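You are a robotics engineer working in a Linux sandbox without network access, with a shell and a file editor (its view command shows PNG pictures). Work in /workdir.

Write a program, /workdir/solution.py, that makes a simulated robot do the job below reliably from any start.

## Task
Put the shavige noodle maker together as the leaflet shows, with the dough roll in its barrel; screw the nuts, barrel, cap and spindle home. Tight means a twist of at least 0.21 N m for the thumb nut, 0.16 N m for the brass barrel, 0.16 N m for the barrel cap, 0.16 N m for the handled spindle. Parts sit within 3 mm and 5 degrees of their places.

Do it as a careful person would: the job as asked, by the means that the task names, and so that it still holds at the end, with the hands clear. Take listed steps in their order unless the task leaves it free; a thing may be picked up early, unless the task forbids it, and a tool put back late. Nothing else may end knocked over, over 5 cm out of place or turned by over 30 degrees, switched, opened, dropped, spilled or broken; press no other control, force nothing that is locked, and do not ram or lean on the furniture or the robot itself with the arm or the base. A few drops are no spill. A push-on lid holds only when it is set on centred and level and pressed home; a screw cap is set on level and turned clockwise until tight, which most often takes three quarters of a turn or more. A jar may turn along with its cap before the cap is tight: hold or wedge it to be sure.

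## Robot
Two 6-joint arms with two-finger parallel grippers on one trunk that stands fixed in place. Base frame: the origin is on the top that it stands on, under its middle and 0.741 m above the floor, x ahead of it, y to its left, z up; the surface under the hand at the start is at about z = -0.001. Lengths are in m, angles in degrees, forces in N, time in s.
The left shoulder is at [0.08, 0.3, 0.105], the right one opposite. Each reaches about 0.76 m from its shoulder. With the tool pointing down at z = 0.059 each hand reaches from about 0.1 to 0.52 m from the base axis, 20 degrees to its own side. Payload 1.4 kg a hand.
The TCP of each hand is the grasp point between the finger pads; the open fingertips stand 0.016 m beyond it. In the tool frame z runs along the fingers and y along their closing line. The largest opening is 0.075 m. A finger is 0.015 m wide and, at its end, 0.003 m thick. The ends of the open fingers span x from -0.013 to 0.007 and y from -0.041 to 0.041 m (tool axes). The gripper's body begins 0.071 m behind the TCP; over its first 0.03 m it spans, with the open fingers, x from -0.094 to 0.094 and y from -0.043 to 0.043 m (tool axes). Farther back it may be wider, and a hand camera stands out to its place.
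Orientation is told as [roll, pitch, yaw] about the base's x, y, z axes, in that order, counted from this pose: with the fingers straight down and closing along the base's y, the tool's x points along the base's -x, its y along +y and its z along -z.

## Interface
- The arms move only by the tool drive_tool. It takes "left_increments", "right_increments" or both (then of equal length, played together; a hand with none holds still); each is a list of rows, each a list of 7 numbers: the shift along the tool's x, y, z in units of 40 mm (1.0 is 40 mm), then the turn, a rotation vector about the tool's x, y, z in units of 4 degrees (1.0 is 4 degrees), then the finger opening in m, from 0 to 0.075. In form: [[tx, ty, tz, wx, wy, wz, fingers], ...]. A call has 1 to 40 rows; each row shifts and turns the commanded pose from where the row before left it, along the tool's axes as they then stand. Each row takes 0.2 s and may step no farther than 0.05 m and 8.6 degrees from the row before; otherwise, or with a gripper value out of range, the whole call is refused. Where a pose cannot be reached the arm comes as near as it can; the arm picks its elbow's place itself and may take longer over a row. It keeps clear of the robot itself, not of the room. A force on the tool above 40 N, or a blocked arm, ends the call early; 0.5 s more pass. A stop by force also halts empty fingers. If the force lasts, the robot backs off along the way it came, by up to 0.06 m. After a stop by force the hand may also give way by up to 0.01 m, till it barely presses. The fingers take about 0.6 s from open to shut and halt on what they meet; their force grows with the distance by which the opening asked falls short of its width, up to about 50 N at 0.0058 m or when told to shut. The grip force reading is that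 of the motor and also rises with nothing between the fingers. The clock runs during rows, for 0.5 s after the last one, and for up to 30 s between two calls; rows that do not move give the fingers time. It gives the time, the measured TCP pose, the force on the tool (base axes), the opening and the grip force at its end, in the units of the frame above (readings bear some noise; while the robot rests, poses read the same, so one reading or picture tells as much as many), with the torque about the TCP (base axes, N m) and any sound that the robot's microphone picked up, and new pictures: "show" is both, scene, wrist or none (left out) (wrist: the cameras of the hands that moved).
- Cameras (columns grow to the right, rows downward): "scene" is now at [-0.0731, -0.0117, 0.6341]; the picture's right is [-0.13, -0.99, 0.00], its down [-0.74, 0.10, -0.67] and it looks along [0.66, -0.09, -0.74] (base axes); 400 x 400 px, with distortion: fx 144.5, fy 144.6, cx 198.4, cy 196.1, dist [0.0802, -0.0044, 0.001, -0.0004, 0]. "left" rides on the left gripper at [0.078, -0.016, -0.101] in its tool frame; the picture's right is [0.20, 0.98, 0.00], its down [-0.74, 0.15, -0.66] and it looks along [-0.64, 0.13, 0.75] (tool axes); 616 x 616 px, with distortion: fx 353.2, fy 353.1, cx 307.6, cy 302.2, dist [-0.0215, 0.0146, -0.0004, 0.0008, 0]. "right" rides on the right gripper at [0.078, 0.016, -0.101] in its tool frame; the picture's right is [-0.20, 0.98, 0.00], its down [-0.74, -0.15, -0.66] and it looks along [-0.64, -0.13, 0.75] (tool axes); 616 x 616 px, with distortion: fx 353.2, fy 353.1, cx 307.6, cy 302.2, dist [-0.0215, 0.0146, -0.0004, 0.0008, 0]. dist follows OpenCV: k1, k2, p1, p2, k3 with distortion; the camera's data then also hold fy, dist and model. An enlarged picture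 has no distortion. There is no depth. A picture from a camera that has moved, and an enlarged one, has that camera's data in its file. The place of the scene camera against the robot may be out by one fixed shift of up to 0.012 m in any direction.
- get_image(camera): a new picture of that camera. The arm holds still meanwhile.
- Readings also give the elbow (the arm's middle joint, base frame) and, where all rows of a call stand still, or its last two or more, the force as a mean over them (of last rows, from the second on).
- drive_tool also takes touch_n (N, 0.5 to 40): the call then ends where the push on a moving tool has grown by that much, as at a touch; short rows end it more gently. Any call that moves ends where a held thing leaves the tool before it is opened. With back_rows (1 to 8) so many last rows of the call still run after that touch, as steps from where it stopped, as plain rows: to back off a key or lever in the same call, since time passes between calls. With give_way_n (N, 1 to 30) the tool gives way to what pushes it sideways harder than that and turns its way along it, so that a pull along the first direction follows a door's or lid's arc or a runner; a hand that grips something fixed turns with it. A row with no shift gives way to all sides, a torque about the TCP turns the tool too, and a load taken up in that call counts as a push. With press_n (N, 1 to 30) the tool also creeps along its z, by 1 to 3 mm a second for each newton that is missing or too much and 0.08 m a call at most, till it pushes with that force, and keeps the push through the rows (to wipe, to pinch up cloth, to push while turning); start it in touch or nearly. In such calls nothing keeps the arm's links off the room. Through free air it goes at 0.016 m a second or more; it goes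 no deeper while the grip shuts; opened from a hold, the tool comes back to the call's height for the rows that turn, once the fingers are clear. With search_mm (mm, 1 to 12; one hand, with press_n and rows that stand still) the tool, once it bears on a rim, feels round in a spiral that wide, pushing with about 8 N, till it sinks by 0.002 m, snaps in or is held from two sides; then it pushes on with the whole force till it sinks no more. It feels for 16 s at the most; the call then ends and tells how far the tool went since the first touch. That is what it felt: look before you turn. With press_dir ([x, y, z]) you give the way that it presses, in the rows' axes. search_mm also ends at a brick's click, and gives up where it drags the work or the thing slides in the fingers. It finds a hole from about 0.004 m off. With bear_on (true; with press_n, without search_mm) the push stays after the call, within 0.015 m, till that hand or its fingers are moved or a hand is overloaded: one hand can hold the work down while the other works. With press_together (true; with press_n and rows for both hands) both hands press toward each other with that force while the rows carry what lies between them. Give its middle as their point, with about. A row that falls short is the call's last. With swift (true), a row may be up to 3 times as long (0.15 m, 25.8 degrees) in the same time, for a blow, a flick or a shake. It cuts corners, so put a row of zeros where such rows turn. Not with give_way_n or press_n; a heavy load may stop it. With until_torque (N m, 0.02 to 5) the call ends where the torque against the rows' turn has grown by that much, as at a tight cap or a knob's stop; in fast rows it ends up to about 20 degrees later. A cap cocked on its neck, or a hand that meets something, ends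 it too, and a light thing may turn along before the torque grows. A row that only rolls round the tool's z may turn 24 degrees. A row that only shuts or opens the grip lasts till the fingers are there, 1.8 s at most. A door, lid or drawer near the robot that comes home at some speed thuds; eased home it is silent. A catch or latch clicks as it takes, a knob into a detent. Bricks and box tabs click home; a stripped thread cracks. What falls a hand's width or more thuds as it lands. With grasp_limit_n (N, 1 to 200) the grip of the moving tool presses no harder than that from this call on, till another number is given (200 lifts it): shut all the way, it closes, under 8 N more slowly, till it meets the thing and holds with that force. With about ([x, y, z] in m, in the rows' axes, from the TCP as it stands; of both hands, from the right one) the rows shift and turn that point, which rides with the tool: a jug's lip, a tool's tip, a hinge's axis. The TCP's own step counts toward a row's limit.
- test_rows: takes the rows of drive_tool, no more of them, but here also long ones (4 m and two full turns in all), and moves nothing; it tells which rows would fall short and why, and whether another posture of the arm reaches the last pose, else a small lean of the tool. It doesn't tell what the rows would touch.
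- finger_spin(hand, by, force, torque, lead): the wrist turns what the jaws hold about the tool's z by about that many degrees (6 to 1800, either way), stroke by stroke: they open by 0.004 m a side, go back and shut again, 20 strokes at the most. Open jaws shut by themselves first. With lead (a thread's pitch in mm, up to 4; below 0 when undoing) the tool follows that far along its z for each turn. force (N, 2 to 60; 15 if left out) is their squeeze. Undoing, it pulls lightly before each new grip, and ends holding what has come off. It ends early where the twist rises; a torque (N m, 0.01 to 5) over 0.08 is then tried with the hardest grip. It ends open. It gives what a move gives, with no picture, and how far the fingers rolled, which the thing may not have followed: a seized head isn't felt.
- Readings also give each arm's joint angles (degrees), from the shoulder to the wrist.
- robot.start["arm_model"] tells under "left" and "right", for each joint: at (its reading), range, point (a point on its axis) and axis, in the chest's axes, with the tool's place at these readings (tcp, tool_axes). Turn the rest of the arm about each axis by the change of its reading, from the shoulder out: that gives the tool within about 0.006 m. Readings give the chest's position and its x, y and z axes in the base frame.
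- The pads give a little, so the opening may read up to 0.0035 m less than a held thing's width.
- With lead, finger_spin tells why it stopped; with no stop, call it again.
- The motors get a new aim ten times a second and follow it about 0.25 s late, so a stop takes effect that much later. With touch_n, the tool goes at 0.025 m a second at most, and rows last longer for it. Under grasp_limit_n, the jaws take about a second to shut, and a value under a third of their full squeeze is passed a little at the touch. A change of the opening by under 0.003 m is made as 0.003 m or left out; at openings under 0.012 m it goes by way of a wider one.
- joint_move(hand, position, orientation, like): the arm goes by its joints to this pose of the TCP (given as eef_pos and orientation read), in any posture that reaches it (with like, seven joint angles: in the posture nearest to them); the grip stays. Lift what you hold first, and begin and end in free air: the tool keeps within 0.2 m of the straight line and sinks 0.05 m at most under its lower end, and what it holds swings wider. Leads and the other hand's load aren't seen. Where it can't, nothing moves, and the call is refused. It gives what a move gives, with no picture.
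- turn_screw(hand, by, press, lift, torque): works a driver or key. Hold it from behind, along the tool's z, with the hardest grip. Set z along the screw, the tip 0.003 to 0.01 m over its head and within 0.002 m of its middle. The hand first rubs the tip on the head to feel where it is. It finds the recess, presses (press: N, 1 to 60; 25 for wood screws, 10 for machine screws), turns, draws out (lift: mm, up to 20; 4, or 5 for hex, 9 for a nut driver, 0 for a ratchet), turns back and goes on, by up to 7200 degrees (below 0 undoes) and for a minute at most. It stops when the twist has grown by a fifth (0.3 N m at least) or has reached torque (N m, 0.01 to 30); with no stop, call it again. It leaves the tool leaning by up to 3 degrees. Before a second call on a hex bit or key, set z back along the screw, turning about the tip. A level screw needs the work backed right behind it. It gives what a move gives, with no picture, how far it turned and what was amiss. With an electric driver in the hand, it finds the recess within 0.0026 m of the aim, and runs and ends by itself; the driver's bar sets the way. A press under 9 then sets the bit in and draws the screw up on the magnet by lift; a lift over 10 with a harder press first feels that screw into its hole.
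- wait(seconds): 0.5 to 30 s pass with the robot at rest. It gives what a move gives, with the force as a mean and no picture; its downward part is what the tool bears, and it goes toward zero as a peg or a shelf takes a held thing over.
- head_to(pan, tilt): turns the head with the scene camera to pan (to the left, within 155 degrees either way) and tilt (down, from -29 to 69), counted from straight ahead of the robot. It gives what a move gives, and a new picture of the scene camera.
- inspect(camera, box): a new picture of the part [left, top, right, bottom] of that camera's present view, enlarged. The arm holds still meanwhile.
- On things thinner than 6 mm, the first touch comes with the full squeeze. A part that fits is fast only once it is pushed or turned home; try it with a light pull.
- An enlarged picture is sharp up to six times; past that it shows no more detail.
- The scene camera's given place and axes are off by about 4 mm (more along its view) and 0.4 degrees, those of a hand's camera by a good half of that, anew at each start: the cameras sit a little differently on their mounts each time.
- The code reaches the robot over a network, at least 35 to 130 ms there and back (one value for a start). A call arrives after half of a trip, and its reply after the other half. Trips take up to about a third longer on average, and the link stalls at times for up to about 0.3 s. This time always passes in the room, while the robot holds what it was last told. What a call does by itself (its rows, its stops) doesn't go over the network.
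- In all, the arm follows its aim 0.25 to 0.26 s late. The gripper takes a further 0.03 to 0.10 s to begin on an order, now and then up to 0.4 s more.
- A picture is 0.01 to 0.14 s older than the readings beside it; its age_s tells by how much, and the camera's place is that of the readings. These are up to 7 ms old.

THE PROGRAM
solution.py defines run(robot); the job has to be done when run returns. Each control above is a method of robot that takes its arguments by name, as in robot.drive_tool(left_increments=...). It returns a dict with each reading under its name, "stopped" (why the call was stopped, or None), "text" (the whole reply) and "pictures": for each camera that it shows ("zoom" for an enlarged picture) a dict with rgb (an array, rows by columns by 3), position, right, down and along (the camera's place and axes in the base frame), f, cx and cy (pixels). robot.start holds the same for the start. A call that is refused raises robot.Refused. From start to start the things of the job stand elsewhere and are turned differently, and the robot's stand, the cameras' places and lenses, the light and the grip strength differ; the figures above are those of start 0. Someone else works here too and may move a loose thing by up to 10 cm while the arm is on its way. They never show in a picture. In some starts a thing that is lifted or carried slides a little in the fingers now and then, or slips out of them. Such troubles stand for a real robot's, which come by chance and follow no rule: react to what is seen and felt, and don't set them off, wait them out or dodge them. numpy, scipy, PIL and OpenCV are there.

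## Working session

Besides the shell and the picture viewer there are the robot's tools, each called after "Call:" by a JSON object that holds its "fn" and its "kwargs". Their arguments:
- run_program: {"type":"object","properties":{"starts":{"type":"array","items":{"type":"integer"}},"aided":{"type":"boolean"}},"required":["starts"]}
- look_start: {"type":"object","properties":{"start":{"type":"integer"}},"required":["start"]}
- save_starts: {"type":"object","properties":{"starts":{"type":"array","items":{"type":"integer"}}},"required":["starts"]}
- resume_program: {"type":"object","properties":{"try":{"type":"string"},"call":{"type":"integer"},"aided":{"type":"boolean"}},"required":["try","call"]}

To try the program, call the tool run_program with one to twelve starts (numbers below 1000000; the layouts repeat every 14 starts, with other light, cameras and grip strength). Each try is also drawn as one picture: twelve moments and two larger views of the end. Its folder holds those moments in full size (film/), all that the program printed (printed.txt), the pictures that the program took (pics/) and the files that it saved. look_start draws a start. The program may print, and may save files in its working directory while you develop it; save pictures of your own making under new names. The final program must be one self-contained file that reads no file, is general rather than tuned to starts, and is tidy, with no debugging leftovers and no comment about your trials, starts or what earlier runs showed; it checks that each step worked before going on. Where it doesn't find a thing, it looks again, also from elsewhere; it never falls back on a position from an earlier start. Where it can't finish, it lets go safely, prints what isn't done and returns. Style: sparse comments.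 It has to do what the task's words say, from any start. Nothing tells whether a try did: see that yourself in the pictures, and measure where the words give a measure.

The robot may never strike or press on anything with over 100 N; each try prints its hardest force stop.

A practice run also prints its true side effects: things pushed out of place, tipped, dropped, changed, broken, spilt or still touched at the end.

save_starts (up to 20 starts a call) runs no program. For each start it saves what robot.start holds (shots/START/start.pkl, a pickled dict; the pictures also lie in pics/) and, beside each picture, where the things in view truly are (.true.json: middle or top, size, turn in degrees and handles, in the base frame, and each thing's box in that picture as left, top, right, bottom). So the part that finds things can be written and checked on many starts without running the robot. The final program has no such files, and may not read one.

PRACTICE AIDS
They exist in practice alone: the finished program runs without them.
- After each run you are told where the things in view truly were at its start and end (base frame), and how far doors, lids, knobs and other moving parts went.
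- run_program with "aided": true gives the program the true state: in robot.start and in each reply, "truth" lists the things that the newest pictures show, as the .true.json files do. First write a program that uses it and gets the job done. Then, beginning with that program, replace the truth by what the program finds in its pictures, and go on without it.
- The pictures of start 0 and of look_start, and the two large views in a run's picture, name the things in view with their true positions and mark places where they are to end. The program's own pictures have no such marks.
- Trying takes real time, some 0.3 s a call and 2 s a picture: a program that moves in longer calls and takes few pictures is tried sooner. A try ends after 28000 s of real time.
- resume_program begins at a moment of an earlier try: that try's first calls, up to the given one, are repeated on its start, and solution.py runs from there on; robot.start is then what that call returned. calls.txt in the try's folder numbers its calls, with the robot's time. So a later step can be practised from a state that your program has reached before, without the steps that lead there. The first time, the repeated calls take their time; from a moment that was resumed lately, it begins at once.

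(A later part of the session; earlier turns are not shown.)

```bash
cd /workdir && cat dev/j_find.py dev/k_survey.py dev/l_plan.py
```

```text
from i_sight import *

# Number, colour of the main body and least score of a fit, in the order of the search.
LOOKS = {"base": (1, "grey", 0.5), "saucer": (1, "blue", 0.3), "collar": (1, "warm", 0.4), "barrel": (1, "warm", 0.5),
         "cap": (1, "warm", 0.5), "holder": (1, "warm", 0.45), "spindle": (1, "warm", 0.28), "leg": (3, "warm", 0.55),
         "piston": (1, "warm", 0.71), "cup": (1, "grey", 0.6), "dough": (1, "pale", 0.7), "sieve": (1, "grey", 0.72),
         "nut": (3, "grey", 0.68)}
# The tilts, other than upright, at which a part can lie on the table.
TILTS = {"cup": (90, 180), "leg": (90,), "collar": (180,), "nut": (47, 90, 180), "sieve": (90, 180),
         "barrel": (94, 180), "dough": (90,), "piston": (90, 142, 180), "cap": (90, 136, 180), "spindle": (90, 180)}
FLAT = ("plate", "saucer")


def resting(kind, tilt, yaw):
    R = rot(Z * yaw * DEG) @ rot(Y * tilt * DEG) @ rot(Z * 90 * DEG * (kind == "spindle"))
    return frame(-Z * (SKINS[kind] @ R[2]).min(), R)


class Plan(View):
    """Pictures taken from one place, redrawn as if the camera looked straight down, a millimetre to the pixel."""

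    CORNER = np.array([-0.03, -1.0])
    SIZE = (800, 2000)

    def __init__(self, eye, table):
        self.table, self.pose = table, frame(eye, np.array([Y, X, -Z]).T)
        self.f, self.centre = (eye[2] - table) / MM, (eye[:2] - self.CORNER)[::-1] / MM
        self.rgb, self.valid = np.zeros(self.SIZE + (3,), np.uint8), np.zeros(self.SIZE, bool)

    def paste(self, view, clear):
        square = np.float32([(0, 0), (1, 0), (1, 1), (0, 1)]) * 20 + len(view.rgb) / 2
        warp = cv2.getPerspectiveTransform(square, np.float32(self.project(view.on_plane(square, self.table))))
        inside = cv2.warpPerspective(np.full(view.rgb.shape[:2], 255, np.uint8), warp, self.SIZE[::-1]) == 255
        new = inside & clear & ~self.valid
        ahead = self.on_plane(np.argwhere(new)[:, ::-1], self.table) - view.pose[:3, 3]
        new[new] = ahead @ view.pose[:3, 2] > 0
        self.rgb[new], self.valid[new] = cv2.warpPerspective(view.rgb, warp, self.SIZE[::-1])[new], True

    def finish(self):
        """Sort the pixels by how they differ from the bare table around them."""
        View.__init__(self, self.rgb, self.f, self.centre, self.pose, valid=ndimage.binary_erosion(self.valid, None, 3))
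        tones = cv2.transform(np.log(cv2.GaussianBlur(np.float32(self.rgb), (0, 0), 1.0) + 6),
                              np.array([(1 / 3, 1 / 3, 1 / 3), (1, 0, -1), (0.5, -1, 0.5)]))
        tones -= np.median(tones[::4, ::4][self.valid[::4, ::4]], 0)
        for blur, limit in ((20, 0.4), (8, 0.2)):
            bare = np.float32(self.valid & (abs(tones) < (limit, 0.15, 0.08)).all(2))[::4, ::4]
            ground = cv2.GaussianBlur(tones[::4, ::4] * bare[..., None], (0, 0), blur)
            tones -= cv2.resize(ground / (cv2.GaussianBlur(bare, (0, 0), blur)[..., None] + 0.02), self.SIZE[::-1])
        light, warmth, tint = np.moveaxis(tones * self.valid[..., None], 2, 0)
        self.colours = {"warm": warmth > 0.42, "blue": warmth < -0.14, "grey": (warmth < 0.42) & (abs(tint) < 0.25),
                        "pale": (light > 0.12) & (warmth < 0.42) & (abs(tint) < 0.25)}
        self.covered = (light > 0.25) | (light < -0.8) | (abs(warmth) > 0.25) | (abs(tint) > 0.2)
        self.rims = cv2.morphologyEx(np.uint8(self.covered | (light > 0.16)), cv2.MORPH_CLOSE, np.ones((5, 5))) > 0
        solid = cv2.dilate(np.uint8(self.rims), np.ones((4, 4)))[::4, ::4]
        solid = np.uint8(ndimage.binary_fill_holes(np.pad(solid, ((0, 40), (0, 0)), "edge")))
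        core = cv2.morphologyEx(solid, cv2.MORPH_OPEN, np.ones((33, 33)))
        self.core, self.large = (cv2.resize(mask[:-40], self.SIZE[::-1]) > 0
                                 for mask in (core, cv2.dilate(core, np.ones((15, 15))) & solid))
        return self

    def at(self, mask, points):
        u, v = np.moveaxis(np.round(self.project(points)).astype(int), -1, 0)
        return mask[np.clip(v, 0, self.SIZE[0] - 1), np.clip(u, 0, self.SIZE[1] - 1)]

    def silhouette(self, things, margin):
        mask = np.zeros(self.SIZE, np.uint8)
        for thing in things:
            for hull in HULLS[thing.kind]:
                rim = cv2.convexHull(np.int32(self.project(apply(thing.pose, hull)) + 0.5))
                cv2.polylines(cv2.fillConvexPoly(mask, rim, 1), [rim], True, 1, 2 * margin)
        return mask > 0

    def sweep(self, solids, pose, shifts):
        """How well the outline of a body lies on edges, for each of the level shifts."""
        bare = copy.copy(self)
        bare.valid = np.broadcast_to(True, self.SIZE)
        line, maps = Outline(solids, shifted(pose, shifts.mean(0)), bare), self.edge_maps(3)
        steps, score = np.float32(shifts - shifts.mean(0))[:, :2].T, np.zeros(len(shifts))
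        for points, keep in ((30, len(shifts)), (200, len(shifts) // 20 + 20)):
            pick, best = slice(None, None, len(line.weights) // points + 1), np.argsort(-score)[:keep]
            where = np.int32((np.float32(line.flow[pick, :, :2]) @ steps[:, best] + np.float32(line.pixels[pick, :, None])) / 3 + 1.5)
            hits = maps.take((line.bins[pick, None] * maps.shape[1] + where[:, 1]) * maps.shape[2] + where[:, 0], mode="clip")
            score[:] = 0
            score[best] = line.weights[pick] @ hits / (line.weights[pick].sum() + 0.1)
        return score

    def candidates(self, kind, known, tumbled):
        """Fits of that kind of thing wherever its colour shows, the best first."""
        colour, solids, eye = LOOKS[kind][1], SHAPES[kind], self.pose[:3, 3]
        free = self.valid & ~self.large & ~self.silhouette([t for t in known if t.kind not in FLAT + ("base",) * tumbled], 2)
        mask, showing = self.colours[colour] & free, self.covered | self.colours["pale"]
        stray = showing & free & ~self.silhouette(known, 3)
        own, anything = (np.where(free, np.float32(m), 0.6) for m in (mask, showing))
        body, skin = (p[::len(p) // 60 + 1] for p in (solids[0].skin(6 * MM), SKINS[kind]))

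        def likeness(pose, shifts=np.zeros(3)):
            a, b = (self.at(m, apply(pose, p) + shifts[..., None, :]).mean(-1) for m, p in ((own, body), (anything, skin)))
            return np.minimum(1, a / 0.55) * (np.minimum(1, b / 0.85) ** 2 if colour == "warm" else 1)

        spots, starts = 3 * np.argwhere(ndimage.binary_dilation(mask[::3, ::3], None, 7 if kind in PERIODS else 2)), []
        for tilt in (0,) + TILTS.get(kind, ())[:9 if tumbled else kind in ("barrel", "spindle")]:
            for yaw in range(0, 360 if tilt % 180 else PERIODS.get(kind, 1), 8):
                rest = shifted(resting(kind, tilt, yaw), Z * self.table)
                middle = apply(rest, skin.mean(0))
                shifts = self.on_plane(spots[:, ::-1], middle[2]) - middle
                tiles = spots // (400 if kind == "base" else 200 if tilt or kind in PERIODS else 100) @ [1, 8]
                for group in (shifts[tiles == tile] for tile in np.unique(tiles)):
                    score = self.sweep(solids, rest, group)
                    score[score > 0] *= likeness(rest, group[score > 0])
                    for _ in range(3):
                        starts.append((score.max(), shifted(rest, group[score.argmax()])))
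                        score[norm(group - group[score.argmax()], axis=1) < 0.012] = 0
        fits = []
        for _, start in sorted(starts, key=lambda s: -s[0])[:60]:
            thing = Thing(kind, start)
            if len(fits) > 24 or any(norm(gap(start, f.pose) / TWIST) < 9 for f in fits):
                continue
            view = self.behind([(t.solids, t.pose) for t in known if t.kind not in FLAT and in_line(eye, t, thing)])
            turn = 6 * (kind in PERIODS or abs(start[2, 2]) < 0.9)
            fit = Fit(solids, start, spread(9 if kind == "base" else (4, 4, 2), (1.5, 1.5, turn)), [view], (3, 2, 1.4, 0.8))
            thing.pose = fit.pose
            rim = self.silhouette([thing], 4) & ~self.silhouette([thing], 2)
            fit.score *= likeness(fit.pose) * min(1, fit.seen / 0.6) * min(1, 1.2 - stray[rim].sum() / (rim.sum() + 1))
            fit.score *= 1 if start[2, 2] > 0.9 else 0.95
            fits.append(fit)
        return sorted(fits, key=lambda fit: -fit.score)
from j_find import *


class Survey(Sight):
    """Finding the parts, and mapping whatever else stands on the table."""

    def __init__(self, robot):
        super().__init__(robot)
        self.plan, self.refuted = None, []

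    def park(self, arm, outward=128):
        posture = np.array([-outward, 32, 38, 80, 90, 0]) * DEG
        if abs(arm.q - posture).max() > 6 * DEG:
            self.travel(arm, posture)

    def make_way(self, arm):
        self.park(self.other(arm))

    def unshaded(self, plan, holder=None):
        """The pixels that the robot itself does not hide."""
        mask, rays = np.ones(plan.SIZE, np.uint8), unit(np.array(box(*[(-1, 0, 1)] * 3), float))
        groups = [(POLE[:2] if holder is None else POLE, 0.012)]
        for arm in self.arms:
            *links, hand = arm.hull.balls(arm.q, arm.hull.hand(arm.width))
            groups += [(np.vstack(links), 0.014), (hand, 0.005) if arm is holder else (hand[::-3], 0.018)]
        for balls, margin in groups:
            for rim in balls[:, None, :3] + (balls[:, None, 3:] + margin) * rays:
                if rim[:, 2].max() < plan.pose[2, 3] - 0.02:
                    cv2.fillConvexPoly(mask, cv2.convexHull(np.int32(plan.project(rim))), 0)
        return mask > 0

    def overview(self):
        """Piece the table together from the scene camera while the arms stand aside."""
        plan, size = Plan(self.camera(None)[:3, 3], self.table), len(self.lens["rgb"])
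        cells = plan.on_plane(np.mgrid[5:plan.SIZE[1]:10, 5:plan.SIZE[0]:10].T.reshape(-1, 2), self.table)
        pixels = self.raw_pixels(None, cells)
        reach = np.min([norm(cells - arm.chain.points[0], axis=1) for arm in self.arms], 0)
        wanted, tiles = (reach < 0.76) & (abs(pixels / size - 0.5).max(1) < 0.49), pixels // (size / 6.4) @ [1, 8]
        for inward in (None, *self.arms):
            for arm in sorted(self.arms, key=lambda a: a is inward):
                self.park(arm, -45 if arm is inward else 128)
            clear = self.unshaded(plan)
            todo = wanted & (clear & ~plan.valid)[5::10, 5::10].ravel()
            for tile in np.unique(tiles[todo]):
                if (todo & (tiles == tile)).sum() > 8:
                    plan.paste(self.look(None, cells[todo & (tiles == tile)]), clear)
        self.plan = plan.finish()
        return plan

    def hover(self, point, slant):
        """Bring the nearer hand that gets there to where it sees the point from about that far off the vertical."""
        for arm in sorted(self.arms, key=lambda a: (not a.ready, norm(a.chain.points[0] - point))):
            self.make_way(arm)
            arm.opening = OPEN
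            choices = self.viewpoints(arm, point, 0.24 - 0.08 * slant, 0.42 - 0.15 * slant, 0.12)
            if len(choices):
                eyes = (arm.chain.forward(choices) @ arm.mount)[:, :3, 3]
                self.travel(arm, choices[abs(np.arccos(unit(eyes - point)[:, 2]) - slant).argmin()])
                return arm
        return None

    def glance(self, point):
        """The table around a point, from above."""
        arm = self.hover(point, 0)
        if not arm:
            return None
        view = self.look(arm, point + np.array(box((-0.17, 0.17), (-0.17, 0.17), (0,))))
        plan = Plan(view.pose[:3, 3], self.table)
        plan.paste(view, self.unshaded(plan, arm))
        return plan.finish()

    def missing(self, kinds):
        return [kind for kind in kinds if sum(t.kind == kind for t in self.things) < LOOKS[kind][0]]

    def lose(self, thing):
        self.things.remove(thing)
        self.refuted.append(thing)

    def take_stock(self, plan, kinds):
        for kind in self.missing(kinds):
            found, tumbled = [], any(t.kind == kind for t in self.refuted)
            for fit in plan.candidates(kind, self.things, tumbled):
                thing = Thing(kind, fit.pose)
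                doubts = sum(t.kind == kind and norm(t.centre - thing.centre) < 0.012
                             and t.pose[:3, 2] @ fit.pose[:3, 2] > 0.9 for t in self.refuted)
                found.append((fit.score * 0.9 ** doubts, thing))
            for score, thing in sorted(found, key=lambda f: -f[0]):
                if (score > LOOKS[kind][2] and self.missing([kind])
                        and all(norm(t.centre - thing.centre) > 0.02 for t in self.things if t.kind == kind)):
                    self.log("found", kind, score, thing.centre / MM, thing.pose[:3, 2])
                    self.things.append(thing)
                    if kind == "base":
                        self.built.append(thing)
                        self.table = plan.table = thing.pose[2, 3]
                    for holder in (t for t in self.things if t.kind == "holder" and kind == "spindle"):
                        if norm(holder.pose[:2, 3] - thing.centre[:2]) < 0.02:
                            thing.pose[:3, 3] = apply(holder.pose, 6 * MM * Z)
        self.debug_plan(plan)

    def map_clutter(self):
        """Distances to all else that the overview shows: small things are taken as low, large ones as leaning back."""
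        plan, known = self.plan, self.plan.silhouette(self.things, 11)
        plan.rims &= ~known
        small = ndimage.binary_fill_holes(plan.rims & ~plan.large) & ~known
        small = cv2.morphologyEx(np.uint8(small), cv2.MORPH_OPEN, np.ones((9, 9))) > 0
        self.corner = np.r_[plan.CORNER, self.table]
        cells = self.corner + self.CELL * np.moveaxis(np.mgrid[:100, :250, :40], 0, -1)
        heights = cells[..., 2] - self.table
        depth = self.CELL * plan.at(plan.core, cells[:, :, :1]).cumsum(0)
        standing = np.logical_and.accumulate(plan.at(plan.large | ~plan.valid, cells), 2) & (heights < 2.5 * depth)
        taken = standing | plan.at(small, cells) & (heights < 0.045) & ~plan.at(known, cells[:, :, :1])
        taken[-1] = True
        self.clutter = np.float32(ndimage.distance_transform_edt(~taken) - 0.4) * self.CELL

    def seek(self, kinds, near=None, afresh=True):
        """Look for what is missing: where it was lost, over the whole table, then place by place from the hands."""
        blind = [(0.14, -0.42), (0.14, 0.42), (0.1, 0)]
        grid = [(x, y) for x in (0.45, 0.25, 0.6, 0.06) for y in (-0.12, -0.36, 0.12, -0.6, 0.36, 0.6)]
        for place in ([] if near is None else [near[:2]]) + [None] * afresh + blind + grid:
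            plan = self.missing(kinds) and (self.overview() if place is None else self.glance(np.r_[place, self.table]))
            if plan:
                self.take_stock(plan, LOOKS)
                self.map_clutter()
        if self.missing(kinds):
            raise Trouble("no %s is to be found" % self.missing(kinds)[0])
from k_survey import *

# Where a part can be held: how far the fingertips reach from its top and from its bottom, and its width there (mm).
HANDLE = (25, 37, 16.6)
BANDS = {"cup": [(17, 13, 62)], "leg": [(30, 30, 24)], "collar": [(10.5, 19, 49)], "nut": [(4, 13.5, 27)],
         "sieve": [(6, 9, 41)], "barrel": [(30, 45, 49), (3, 12, 58.6)], "dough": [(23, 13, 38)],
         "piston": [(15.5, 25, 14), (3, 14, 41)], "cap": [(6, 20, 58.6)],
         "spindle": [(58, 72, 20), (33, 47, 12), (16, 32, 12), HANDLE]}
PAD = np.array([-1, 0, 8]) * MM
GAP = 0.014


def spins(step, end=360):
    return frame(R=rot(np.outer(np.arange(0, end, step) * DEG, Z)))


def grasp(band, yaw, lean):
    """Tool poses in the frame of a part."""
    axes, pad = grip_axes(*np.broadcast_arrays(yaw, lean)), PAD + Z * 3.5 * MM * (band[2] < 13 or band is HANDLE)
    tips = axes[..., 2, :] @ (FINGERS[1][0].corners[:4] - pad).T
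    height = np.where(axes[..., 2, 2] < 0.01, band[0] * MM - tips.min(-1), band[1] * MM - tips.max(-1))
    return frame(np.multiply.outer(height, Z) - axes @ pad, axes)


class Holds:
    """All the ways to hold one kind of part, with a cost for how little of it the pads touch."""

    def __init__(self, kind, hull):
        def depth(points):
            return -np.min([solid.distance(points) for solid in SHAPES[kind]], 0)

        axis, rows = np.outer(np.arange(0.25, 80, 0.5) * MM, (0, 0, 1, 0)), []
        for band in BANDS[kind]:
            width, mount = band[2] * MM, ACROSS if band is HANDLE else np.eye(4)
            yaw, lean = np.mgrid[0:360 if band is HANDLE else PERIODS.get(kind, 1):15, -180:180:7.5].reshape(2, -1)
            tools, core = mount @ grasp(band, yaw * DEG, lean * DEG), carried(mount, axis)
            touch = ((FINGERS[1][0].distance(carried(inv(tools), core)[..., :3] + Y * MM) < 0)
                     & (depth(core[:, :3] + tools[:, None, :3, 1] * (width / 2 - 0.8 * MM)) > 0)).sum(1) / 2
            balls = carried(tools, hull.hand(width + 4 * MM))
            good = (touch > 1) & ((depth(balls[..., :3]) + balls[..., 3]).max(1) < 0)
            rows.append((tools[good], np.full(good.sum(), width), 25 / touch[good] ** 2 + 3 * (band != BANDS[kind][0])))
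        self.tools, self.widths, self.costs = map(np.concatenate, zip(*rows))


class Station:
    """Poses of a part that are as good as each other, and what each hold costs each arm there."""

    def __init__(self, poses, costs):
        self.poses, self.costs, self.best = poses, costs, costs.min(1)

    def pose(self, side, hold):
        return self.poses[self.costs[side, :, hold].argmin()]


class Planner(Survey):
    """Choosing hands and holds, with stops on the table where a single hold will not do."""

    STOP = 10.0

    def __init__(self, robot):
        super().__init__(robot)
        self.holds, self.shunned = {kind: Holds(kind, self.arms[0].hull) for kind in BANDS}, []

    def awkwardness(self, arm, tools, width, lift, skip):
        """The cost of reaching each tool pose and rising from it; infinite where that cannot be done."""
        cost, hand = np.full(tools.shape[:-2], np.inf), arm.hull.hand(min(width + GAP, OPEN))
        rind = hand[ConvexHull(hand[:, :3]).vertices]
        able = (tools[..., 2, :3] @ rind[:, :3].T - rind[:, 3]).min(-1) + tools[..., 2, 3] > self.table - 0.003
        if not (arm.ready and able.any()):
            return cost
        tools = tools[able]
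        out = (tools[:, :3, 3] - arm.chain.points[0]) * (1, 1, 0)
        q = arm.chain.inverse(np.array([tools, shifted(tools, Z * lift), shifted(tools, 0.03 * out)]))
        margin = arm.chain.margin(q - arm.offsets) / DEG
        margin = np.where(margin[2] > 0, margin[:2].min(0), -1)
        room = np.where(margin > 3, self.FAR, -1.0)
        for level in q[:2]:
            room[room > 0] = np.minimum(room[room > 0], self.clearance(arm, level[room > 0], hand, skip, True))
        total = (16 * np.exp(-abs(room) / 0.002) + 10 * np.exp((3 - margin) / 3.5) + (norm(out, axis=1) / 0.5) ** 4
                 + 6 * (1 + tools[:, 2, 2]) + (tools[:, 2, 1] / 0.2) ** 2
                 + ((q[0, :, 4] / DEG - 90) / 45) ** 2 + (q[0, :, 5] / DEG / 110) ** 2)
        for tool in self.shunned:
            total += 5 * (abs((tools - tool)[:, :3] / (0.35, 0.35, 0.35, 0.03)).max((1, 2)) < 1)
        cost[able] = np.where(room > 0, total, np.inf)
        return cost

    def station(self, kind, poses, lift=0.03, skip=()):
        holds = self.holds[kind]
        costs = np.zeros((2, len(poses), len(holds.tools)))
        for side, arm in enumerate(self.arms):
            for width in np.unique(holds.widths):
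                alike = holds.widths == width
                costs[side][:, alike] = self.awkwardness(arm, poses[:, None] @ holds.tools[alike], width, lift, skip)
        return Station(poses, costs)

    def rest(self, part, pose):
        return self.station(part.kind, pose @ spins(PERIODS.get(part.kind, 10)), skip=[part])

    def free_spots(self, part):
        """A roomy place on the table for each arm and one for both, not far from the part."""
        spots = np.array(box(np.arange(0.14, 0.55, 0.015), np.arange(-0.7, 0.7, 0.015), [self.table]))
        spots = spots[self.plan.at(self.plan.valid, spots)]
        room = self.room(np.insert(spots + 0.01 * Z, 3, 0.075, 1)[:, None], [part])
        off = np.array([(norm(spots - arm.chain.points[0], axis=1) - 0.38) ** 2 for arm in self.arms])
        worth = room - 0.04 * norm(spots - part.centre, axis=1) - 2.5 * np.vstack([off, off.max(0)])
        return spots[np.unique(np.where(room > part.reach - 0.065, worth, worth - 1).argmax(1))]

    def stops(self, part, tilts):
        """Stations on the table at which a part can be left and taken anew."""
        poses = [resting(part.kind, tilt, yaw) for tilt in tilts
                 for yaw in range(0, 360 if tilt % 180 else PERIODS.get(part.kind, 1), 20)]
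        return [self.rest(part, shifted(pose, spot - apply(pose, part.middle) * (1, 1, 0)))
                for spot in self.free_spots(part) for pose in poses]

    def next_move(self, part, start, goal):
        """The arm's number, the hold and the station for the first stage of the cheapest way to the goal."""
        costs, stations = self.holds[part.kind].costs, [goal]
        firm = [0] * (part.kind != "spindle") + [t for t in TILTS[part.kind] if abs(t - 90) < 9]
        for tilts, enough in (([], self.STOP + 3 + (costs + goal.best).min()), (firm, np.inf), ([100], np.inf)):
            stations += self.stops(part, tilts) if tilts else []
            table = np.array([station.best for station in stations])
            onward = np.r_[0, np.full(len(stations) - 1, np.inf)]
            for _ in range(4):
                arrival = table + onward[:, None, None]
                onward = np.r_[0, self.STOP + (table[1:] + costs + arrival.min(0)).min((1, 2), initial=np.inf)]
            total = start.best + costs + arrival
            if total.min() < enough:
                index, side, hold = np.unravel_index(total.argmin(), total.shape)
                self.log("move", part.kind, "stop" if index else "goal", side, "lean", np.arctan2(-self.holds[part.kind].tools[hold][2, 0], -self.holds[part.kind].tools[hold][2, 2]) / DEG, self.holds[part.kind].widths[hold] / MM, "cost", start.best[side, hold], costs[hold], table[index, side, hold], onward[index])
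                return side, hold, stations[index]
        raise Trouble("no hand can bring the %s to its place" % part.kind)
```

```bash
cd /workdir && cat dev/m_hands.py dev/n_screw.py
```

```text
from l_plan import *

SQUEEZE = {"cup": 15, "leg": 25, "collar": 40, "nut": 25, "sieve": 20, "barrel": 40, "dough": 3.5, "piston": 20,
           "cap": 40, "spindle": 40}


def tilt(pose):
    return norm(swing(pose[:3, 2], Z))


def grips(arm, part, width):
    return width - (9 if part.kind == "dough" else 5) * MM < arm.width < width + 3 * MM


class Hands(Planner):
    """Picking parts up, setting them down and fitting them, guided by the hands' cameras."""

    def check(self, arm, part, shift):
        """Measure a part anew; tells whether it is still there."""
        view = self.look(arm, around([part], (3 * shift + 4) * MM))
        turn = 4 * (part.kind in PERIODS or abs(part.pose[2, 2]) < 0.9)
        guesses = [turned(part.pose, part.centre, Z * yaw * DEG) for yaw in {0, -1.5 * turn, 1.5 * turn}]
        fit = self.match(part, view, spread((shift, shift, 2), (2, 2, turn)), guesses, thorough=True)
        self.debug("check", view, [part], fit)
        part.sure = fit.score > (0.35 if part.kind == "spindle" else 0.5)
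        if part.sure:
            part.pose = fit.pose
        return part.sure

    def pick(self, arm, part, number):
        hold, width = self.holds[part.kind].tools[number], self.holds[part.kind].widths[number]
        self.make_way(arm)
        arm.opening = min(width + GAP, OPEN)
        self.shunned.append(part.pose @ hold)
        self.travel(arm, self.escape(arm, part.pose @ hold)[-1])
        if not self.check(arm, part, 6):
            raise Trouble("the %s is not where it was" % part.kind)
        if self.clearance(arm, arm.chain.inverse(part.pose @ hold)[None], self.hand(arm), [part]) < -MM:
            raise Trouble("no room to take the %s that way" % part.kind)
        self.close_in(arm, part.pose @ hold)
        self.check(arm, part, 2)
        for _ in range(4):
            miss = gap(arm.tool, part.pose @ hold)
            self.log("miss", miss / TWIST)
            if norm(miss[:3] / (1.5, 1.5, 1)) < MM:
                break
            arm.nudge(arm.tool, miss, (0.9, 0.9, 0.6, 1.5, 1.5, 1.5) * TWIST)
        miss, part.sure = gap(arm.tool, part.pose @ hold)[:3] @ arm.tool[:3, :3], False
        if norm(miss) > 5 * MM:
            raise Trouble("the fingers do not get around the %s" % part.kind)
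        arm.shut(SQUEEZE[part.kind])
        self.log("shut", arm.width / MM)
        if not grips(arm, part, width):
            raise Trouble("the fingers did not close on the %s" % part.kind)
        arm.load, part.hold, part.width = part, number, width
        part.anchor = part.grip = shifted(inv(hold), miss * (1, 0, 1))
        if part.kind == "dough":
            part.solids = [Group(part.solids, frame(R=np.eye(3) - 0.105 * np.outer(hold[:3, 1], hold[:3, 1])))]
        self.withdraw(arm)

    def release(self, arm):
        width = arm.load.width
        arm.unload()
        arm.open(width + GAP)
        self.withdraw(arm)

    def track_load(self, arm, view, search):
        """Measure how the held part sits: the pads keep it centred, but it may shift and swivel between them."""
        part, pad, closing = arm.load, apply(arm.tool, PAD), arm.tool[:3, 1]
        part.pose, anchor = arm.tool @ part.grip, arm.tool @ part.anchor
        axis = arm.tool[:3, 2] if part.kind == "spindle" else anchor[:3, 2]
        effect = np.kron(np.eye(2), np.array([np.cross(closing, axis), closing, axis]).T)
        effect[:3, 3:] = np.cross(effect[:3, :3].T, anchor[:3, 3] - pad).T
        swivels = 4 if part.kind == "spindle" else 0.8, 4, 3 * (part.kind in PERIODS)
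        # The size of the squashed dough does not tell its distance.
        prior = effect @ spread((2.5 * (part.kind != "dough"), 0.5, 2.5), swivels) @ effect.T
        fit = self.match(part, view, prior, [part.pose] * search, anchor)
        if fit.score < 0.55:
            guesses = [turned(anchor, pad, closing * swivel * DEG) @ frame(R=rot(Z * spin * DEG))
                       for swivel in range(-18, 19, 6) for spin in (range(-12, 13, 4) if part.kind in PERIODS else [0])]
            fit = max(fit, self.match(part, view, 1.5 * prior, guesses), key=lambda f: f.score)
        self.debug("held", view, [part], fit)
        if fit.score < 0.3 or not grips(arm, part, part.width):
            raise Trouble("the %s does not show in the hand" % part.kind)
        part.pose, part.grip = fit.pose, inv(arm.tool) @ fit.pose

    def level(self):
        return frame(np.r_[self.base.pose[:2, 3], self.table], rot(Z * heading(self.base.pose[:3, 0])))

    def track_work(self, guide, view, shift):
        """Measure where the work stands, by one of its parts."""
        anchor = self.level() @ inv(self.base.pose) @ guide.pose
        fit = self.match(guide, view, spread((shift, shift, 1.3), (0.3, 0.3, 0.5)), [anchor] * (shift > 1), anchor)
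        self.debug("target", view, [guide], fit)
        if fit.seen < 0.04:
            return
        self.base.sure = fit.score > 0.35
        if not self.base.sure:
            raise Trouble("the %s is not where it was" % guide.kind)
        self.shift(self.built, fit.pose @ inv(guide.pose) @ self.base.pose)

    def compare(self, arm, guide, shift):
        """Measure the held part and the one it is to meet in one picture."""
        arm.load.pose = arm.tool @ arm.load.grip
        view = self.look(arm, around([arm.load, guide], (3 * shift + 3) * MM))
        self.track_load(arm, view, shift > 1)
        self.track_work(guide, view, shift)

    def miss(self, arm, goal):
        part = arm.load
        part.pose = arm.tool @ part.grip
        miss = gap(part.pose, goal)
        if part.kind != "collar":
            miss[3:] = swing(part.pose[:3, 2], goal[:3, 2])
        return miss

    def bring(self, arm, goal, pace, free):
        twist = self.miss(arm, goal)
        arm.straight(nudged(arm.load.pose, twist) @ inv(arm.load.grip), pace, free)

    def align(self, arm, guide, place):
        """Bring the held part to a place given in the frame of the guide."""
        tolerance = (0.45, 0.45, 1.5, 1.2, 1.2, 0.45 if arm.load.kind == "collar" else 20) * TWIST
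        for attempt in range(14):
            self.compare(arm, guide, 1)
            miss = self.miss(arm, guide.pose @ place)
            self.log("align", miss / TWIST)
            if norm(miss / tolerance) < 1.6 + 0.1 * attempt:
                return
            arm.nudge(arm.load.pose, miss, tolerance)
        raise Trouble("the %s will not line up" % arm.load.kind)

    def enter(self, arm, guide, place, depth):
        """Dip the held part below a place at the mouth; tells whether it went in."""
        for attempt in range(3):
            miss = self.miss(arm, guide.pose @ place) * (1, 1, 1, 0, 0, 0)
            miss[2] -= depth
            arm.nudge(arm.load.pose, miss, (0.4, 0.4, 1, 2.5, 2.5, 2) * TWIST, False)
            self.compare(arm, guide, 1)
            miss = self.miss(arm, guide.pose @ place)
            self.log("enter", miss / TWIST, arm.force)
            if miss[2] > 0.5 * depth and norm(miss[:2]) < 3 * MM:
                return True
        return False

    def insert(self, arm, guide, seat, mouth, let_go):
        """Lower the held part through the mouth and let go of it, at these heights over its seat."""
        part, seat = arm.load, inv(guide.pose) @ seat

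        def over(height):
            return guide.pose @ shifted(seat, Z * height)

        self.shunned.append(over(let_go + 3 * MM) @ inv(part.grip))
        self.travel(arm, self.escape(arm, over(mouth + 0.008) @ inv(part.grip), 1)[-1])
        self.compare(arm, guide, 3)
        self.close_in(arm, over(mouth + 0.004) @ inv(part.grip), 1)
        for attempt in range(4):
            self.align(arm, guide, shifted(seat, Z * (mouth + 0.003)))
            if self.enter(arm, guide, shifted(seat, Z * mouth), min(mouth - let_go + MM, 0.005)):
                self.bring(arm, over(let_go - (4 if part.kind == "piston" else 1) * MM), 0.3, False)
                miss = self.miss(arm, over(let_go))
                self.log("lowered", miss / TWIST, arm.force)
                if max(norm(miss[:2]), -miss[2]) < 5 * MM:
                    break
            self.bring(arm, over(mouth + 0.005), 0.3, False)
            self.compare(arm, guide, 2)
        else:
            raise Trouble("the %s does not go in" % part.kind)
        for _ in range(3 * (part.kind == "dough")):
            miss = self.miss(arm, over(let_go))
            if norm(miss[:2]) > MM:
                arm.nudge(part.pose, miss, (0.5, 0.5, 2, 1.2, 1.2, 20) * TWIST)
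        if part.kind == "spindle":
            twists = frame(R=rot(np.outer(np.arange(1, 7) * -5 * DEG, Z)))
            tools = nudged(part.pose, self.miss(arm, over(let_go - 2 * MM))) @ twists @ inv(part.grip)
            arm.follow(arm.chain.inverse(tools), 0.5, False)
        self.release(arm)

    def set_down(self, arm, pose):
        """Put the held part on the table, making up for its swivel in the fingers as far as there is room."""
        part = arm.load
        self.shunned.append(pose @ inv(part.anchor))
        self.travel(arm, self.escape(arm, pose @ inv(part.anchor), 4)[-1])
        part.pose = arm.tool @ part.grip
        self.track_load(arm, self.look(arm, around([part], 0.012)), True)
        poses = line(pose @ inv(part.anchor) @ part.grip, pose, 6)[::-1]
        poses[:, 2, 3] = self.table - (poses[:, 2, :3] @ part.skin.T).min(1)
        q = arm.chain.inverse(poses @ inv(part.grip))
        best = poses[np.minimum(self.clearance(arm, q, arm.hull.hand(arm.width), [part]), MM).argmax()]
        self.close_in(arm, best @ inv(part.grip), 3)
        miss = gap(arm.tool @ part.grip, shifted(best, -1.5 * MM * Z))
        self.log("set down", miss / TWIST)
        if miss[2] < -MM:
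            arm.nudge(arm.tool @ part.grip, miss * (0, 0, 1, 0, 0, 0), TWIST, False)
        self.release(arm)
        part.pose = pose
        self.check(arm, part, 6)
from m_hands import *

# Squeeze for running a thread down (N) and the twist that it is tightened with (N m).
THREADS = {"nut": (25, 0.46), "barrel": (20, 0.6), "cap": (15, 0.6), "spindle": (50, 0.6)}
TURN = 2 * np.pi


class Arc:
    """A hand that turns about an upright axis, between two headings."""

    def __init__(self, arm, band, lean, low, high):
        self.arm, self.band, self.lean, self.low, self.high = arm, band, lean, low, high
        self.pivot, self.opening = None, min(band[2] * MM + GAP + 2 * MM, OPEN)

    @property
    def yaw(self):
        middle = (self.low + self.high) / 2
        return middle + wrap(heading(np.cross(self.arm.tool[:3, 1], Z)) - middle)

    def tool(self, yaw):
        return shifted(grasp(self.band, yaw, self.lean), self.pivot)

    def sweep(self, end, pace, pitch=0.0, **options):
        start = self.yaw
        yaws = np.linspace(start, end, int(abs(end - start) / (5 * DEG)) + 2)[1:]
        tools = shifted(self.tool(yaws), np.outer((yaws - start) / TURN * pitch, Z))
        stopped = self.arm.follow(self.arm.chain.inverse(tools), pace, not pitch, **options)
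        self.pivot = self.pivot + (self.yaw - start) / TURN * pitch * Z
        return stopped

    def strain(self, goal):
        """Wind the hand on by small steps against a thread that is home; gives the largest twist."""
        arm, start, most = self.arm, self.yaw, 0.0
        for yaw in np.arange(start - 4 * DEG, max(start - 34 * DEG, self.low - DEG), -4 * DEG):
            arm.follow([arm.chain.inverse(self.tool(yaw))], free=False)
            most = max(most, (arm.torque + np.cross(arm.tool[:3, 3] - self.pivot, arm.force))[2])
            if most > goal:
                break
        return most


class Screwing(Hands):
    """Running the threads down and tightening them."""

    def gauge(self, arm, part, guide, spin):
        """Measure a part on the work; tells whether it shows there."""
        place = inv(self.base.pose) @ part.pose
        view = self.look(arm, around([part, guide], 0.012))
        self.track_work(guide, view, 2.5)
        part.pose, spin = self.base.pose @ place, spin * (part.kind == "spindle")
        guesses = part.pose @ frame(R=rot(np.outer(np.arange(-spin, spin + 1, 6) * DEG, Z)))
        fit = self.match(part, view, spread((1.2, 1.2, 4), (2, 2, 4 * (part.kind in PERIODS))), guesses)
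        self.debug("gauge", view, [part], fit)
        part.sure = fit.score > 0.35
        if part.sure:
            part.pose = fit.pose
        return part.sure

    def arcs(self, part, seat):
        """For each arm and lean, the longest run of headings over which the hand can turn about the part."""
        band, arcs = BANDS[part.kind][0], []
        for arm in self.arms:
            yaws = heading(seat[:3, 3] - arm.chain.points[0]) + np.arange(-130, 131, 5) * DEG
            for lean in np.arange(0, 51, 5) * DEG:
                arc, able = Arc(arm, band, lean, 0, 0), np.ones(len(yaws), bool)
                for arc.pivot in (seat[:3, 3], part.pose[:3, 3]):
                    q = arm.chain.inverse(arc.tool(yaws))
                    able &= arm.chain.margin(q - arm.offsets) > 4 * DEG
                    able[able] = self.clearance(arm, q[able], arm.hull.hand(arc.opening), [part], True) > 1.5 * MM
                runs, count = ndimage.label(able)
                if count:
                    arc.low, arc.high = yaws[runs == np.bincount(runs[able]).argmax()][[0, -1]]
                if arc.high - arc.low > 70 * DEG:
                    arcs.append(arc)
        if not arcs:
            raise Trouble("no hand can turn the %s" % part.kind)
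        return arcs

    def embrace(self, arc, yaw, part, guide, seat):
        """Set the open fingers around a part on the work."""
        arm, place = arc.arm, apply(inv(self.base.pose), np.r_[seat[:2, 3], part.pose[2, 3]])
        self.make_way(arm)
        arm.opening = arc.opening
        self.travel(arm, self.escape(arm, arc.tool(yaw), 3)[-1])
        self.track_work(guide, self.look(arm, around([part, guide], 0.012)), 2.5)
        arc.pivot = apply(self.base.pose, place)
        self.close_in(arm, arc.tool(yaw), 3)

    def tighten(self, arc, kind, pitch):
        """One slow stroke with the hardest grip; tells whether the thread took the full twist."""
        arc.arm.shut(50)
        while arc.yaw > arc.low + 15 * DEG and arc.sweep(arc.low + 10 * DEG, 0.7, pitch, until_torque=0.25):
            twist = arc.strain(THREADS[kind][1])
            self.log("strain", kind, twist, arc.yaw / DEG)
            if twist > 0.8 * THREADS[kind][1]:
                return True
        return False

    def wind(self, part, guide, seat, pitch, height):
        """Screw a round part home, stroke by stroke."""
        arc = max(self.arcs(part, seat), key=lambda a: a.high - a.low - a.lean)
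        arm, left, tight = arc.arm, height / pitch * TURN, False
        self.log("wind", part.kind, arm.side, arc.lean / DEG, arc.low / DEG, arc.high / DEG)
        self.embrace(arc, (arc.low + arc.high) / 2, part, guide, seat)
        while not tight and left > -TURN:
            arc.sweep(arc.high, 3, swift=True)
            if left > 70 * DEG:
                arm.shut(THREADS[part.kind][0])
                if arc.sweep(max(arc.low, arc.high - left + 45 * DEG), 2.5, pitch, swift=True, until_torque=0.2):
                    tight = self.tighten(arc, part.kind, pitch)
            else:
                tight = self.tighten(arc, part.kind, pitch)
            left -= max(arc.high - arc.yaw, 20 * DEG)
            self.log("stroke", left / DEG, arm.width / MM, (apply(arm.tool, PAD) - arc.pivot) / MM, arm.force, arm.torque)
            if not -5 < arm.width / MM - arc.band[2] < 3:
                raise Trouble("the fingers lost the %s" % part.kind)
            arm.open(arc.opening)
            part.pose[2, 3] = arc.pivot[2]
        self.withdraw(arm)
        return arm, tight

    def crank(self, arm, part, pitch, turn):
        """Push the spindle's handle round with the shut fingers, till it stiffens or has turned that far."""
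        pivot, handle = part.pose[:3, 3].copy(), heading(part.pose[:3, 0])
        outward = heading(pivot - arm.chain.points[0])
        first = outward + wrap(handle + 90 * DEG - outward, np.pi) + np.pi

        def tools(angles, lean):
            axes, sunk = grip_axes(outward, lean), np.maximum(first - angles - 70 * DEG, 0) / TURN * pitch
            return frame(pivot + np.c_[0.04 * np.cos(angles), 0.04 * np.sin(angles), 0.062 - sunk] - axes @ PAD, axes)

        marks = first - turn - 70 * DEG + np.r_[1980:150:-30, 150:-1:-12.5] * DEG
        marks = np.r_[first, marks[marks < first - 25 * DEG]]
        lean = next((lean for lean in np.arange(30, 56, 5) * DEG
                     if arm.chain.margin(arm.chain.inverse(tools(marks, lean)) - arm.offsets).min() > 4 * DEG), 60 * DEG)
        arm.opening = 0.0
        self.close_in(arm, tools(marks, lean)[0], 3)
        for start, end in zip(marks, marks[1:]):
            arm.follow(arm.chain.inverse(tools(np.linspace(start, end, 4)[1:], lean)), 0.4, False)
            lag = wrap(heading(apply(arm.tool, PAD) - pivot) - end)
            done = max(first - end - lag - 70 * DEG, 0)
            part.pose = frame(pivot - Z * done / TURN * pitch, rot(Z * (handle - done)))
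            self.log("crank", done / DEG, lag / DEG, arm.force)
            if lag > 15 * DEG:
                break
        arm.follow(arm.chain.inverse(tools(end + lag + np.array([10, 25]) * DEG, lean)), 0.4)
        self.withdraw(arm)

    def wrench(self, part, guide, seat, pitch):
        """Tighten the spindle with the fingers astride its handle."""
        def grip(arc):
            handle = arc.low + 25 * DEG + (heading(part.pose[:3, 0]) - arc.low - 25 * DEG) % np.pi
            return min(handle - 5 * DEG, arc.high), handle - arc.high

        arc = min(self.arcs(part, seat), key=lambda a: a.lean + max(grip(a)[1], 0) + max(70 * DEG + a.low - grip(a)[0], 0))
        yaw, askew = grip(arc)
        self.log("wrench", arc.arm.side, arc.lean / DEG, arc.low / DEG, arc.high / DEG, yaw / DEG, askew / DEG)
        if askew > 62 * DEG:
            return None, False
        arc.opening = OPEN
        self.embrace(arc, yaw, part, guide, seat)
        tight = self.tighten(arc, "spindle", pitch)
        askew = np.arcsin(np.clip((arc.arm.width - 0.019) / 0.03, 0, 0.8))
        part.pose = frame(arc.pivot, rot(Z * (arc.yaw + askew)))
        self.log("wrenched", tight, arc.yaw / DEG, arc.arm.width / MM)
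        arc.arm.open(OPEN)
        self.withdraw(arc.arm)
        return arc.arm, tight

    def screw(self, arm, part, guide, place, pitch):
        tight = False
        for attempt in range(7):
            seat = self.base.pose @ place
            height = part.pose[2, 3] - seat[2, 3]
            self.log("height", height / MM)
            if tight and height < 2.2 * MM:
                return
            if part.kind != "spindle":
                arm, tight = self.wind(part, guide, seat, pitch, height)
            elif height > 3 * MM or attempt % 2 == 0:
                self.crank(arm, part, pitch, max(height / pitch * TURN, 110 * DEG))
            else:
                turner, tight = self.wrench(part, guide, seat, pitch)
                arm = turner or arm
            if not self.gauge(arm, part, guide, 90):
                break
        raise Trouble("the %s does not screw home" % part.kind)
```

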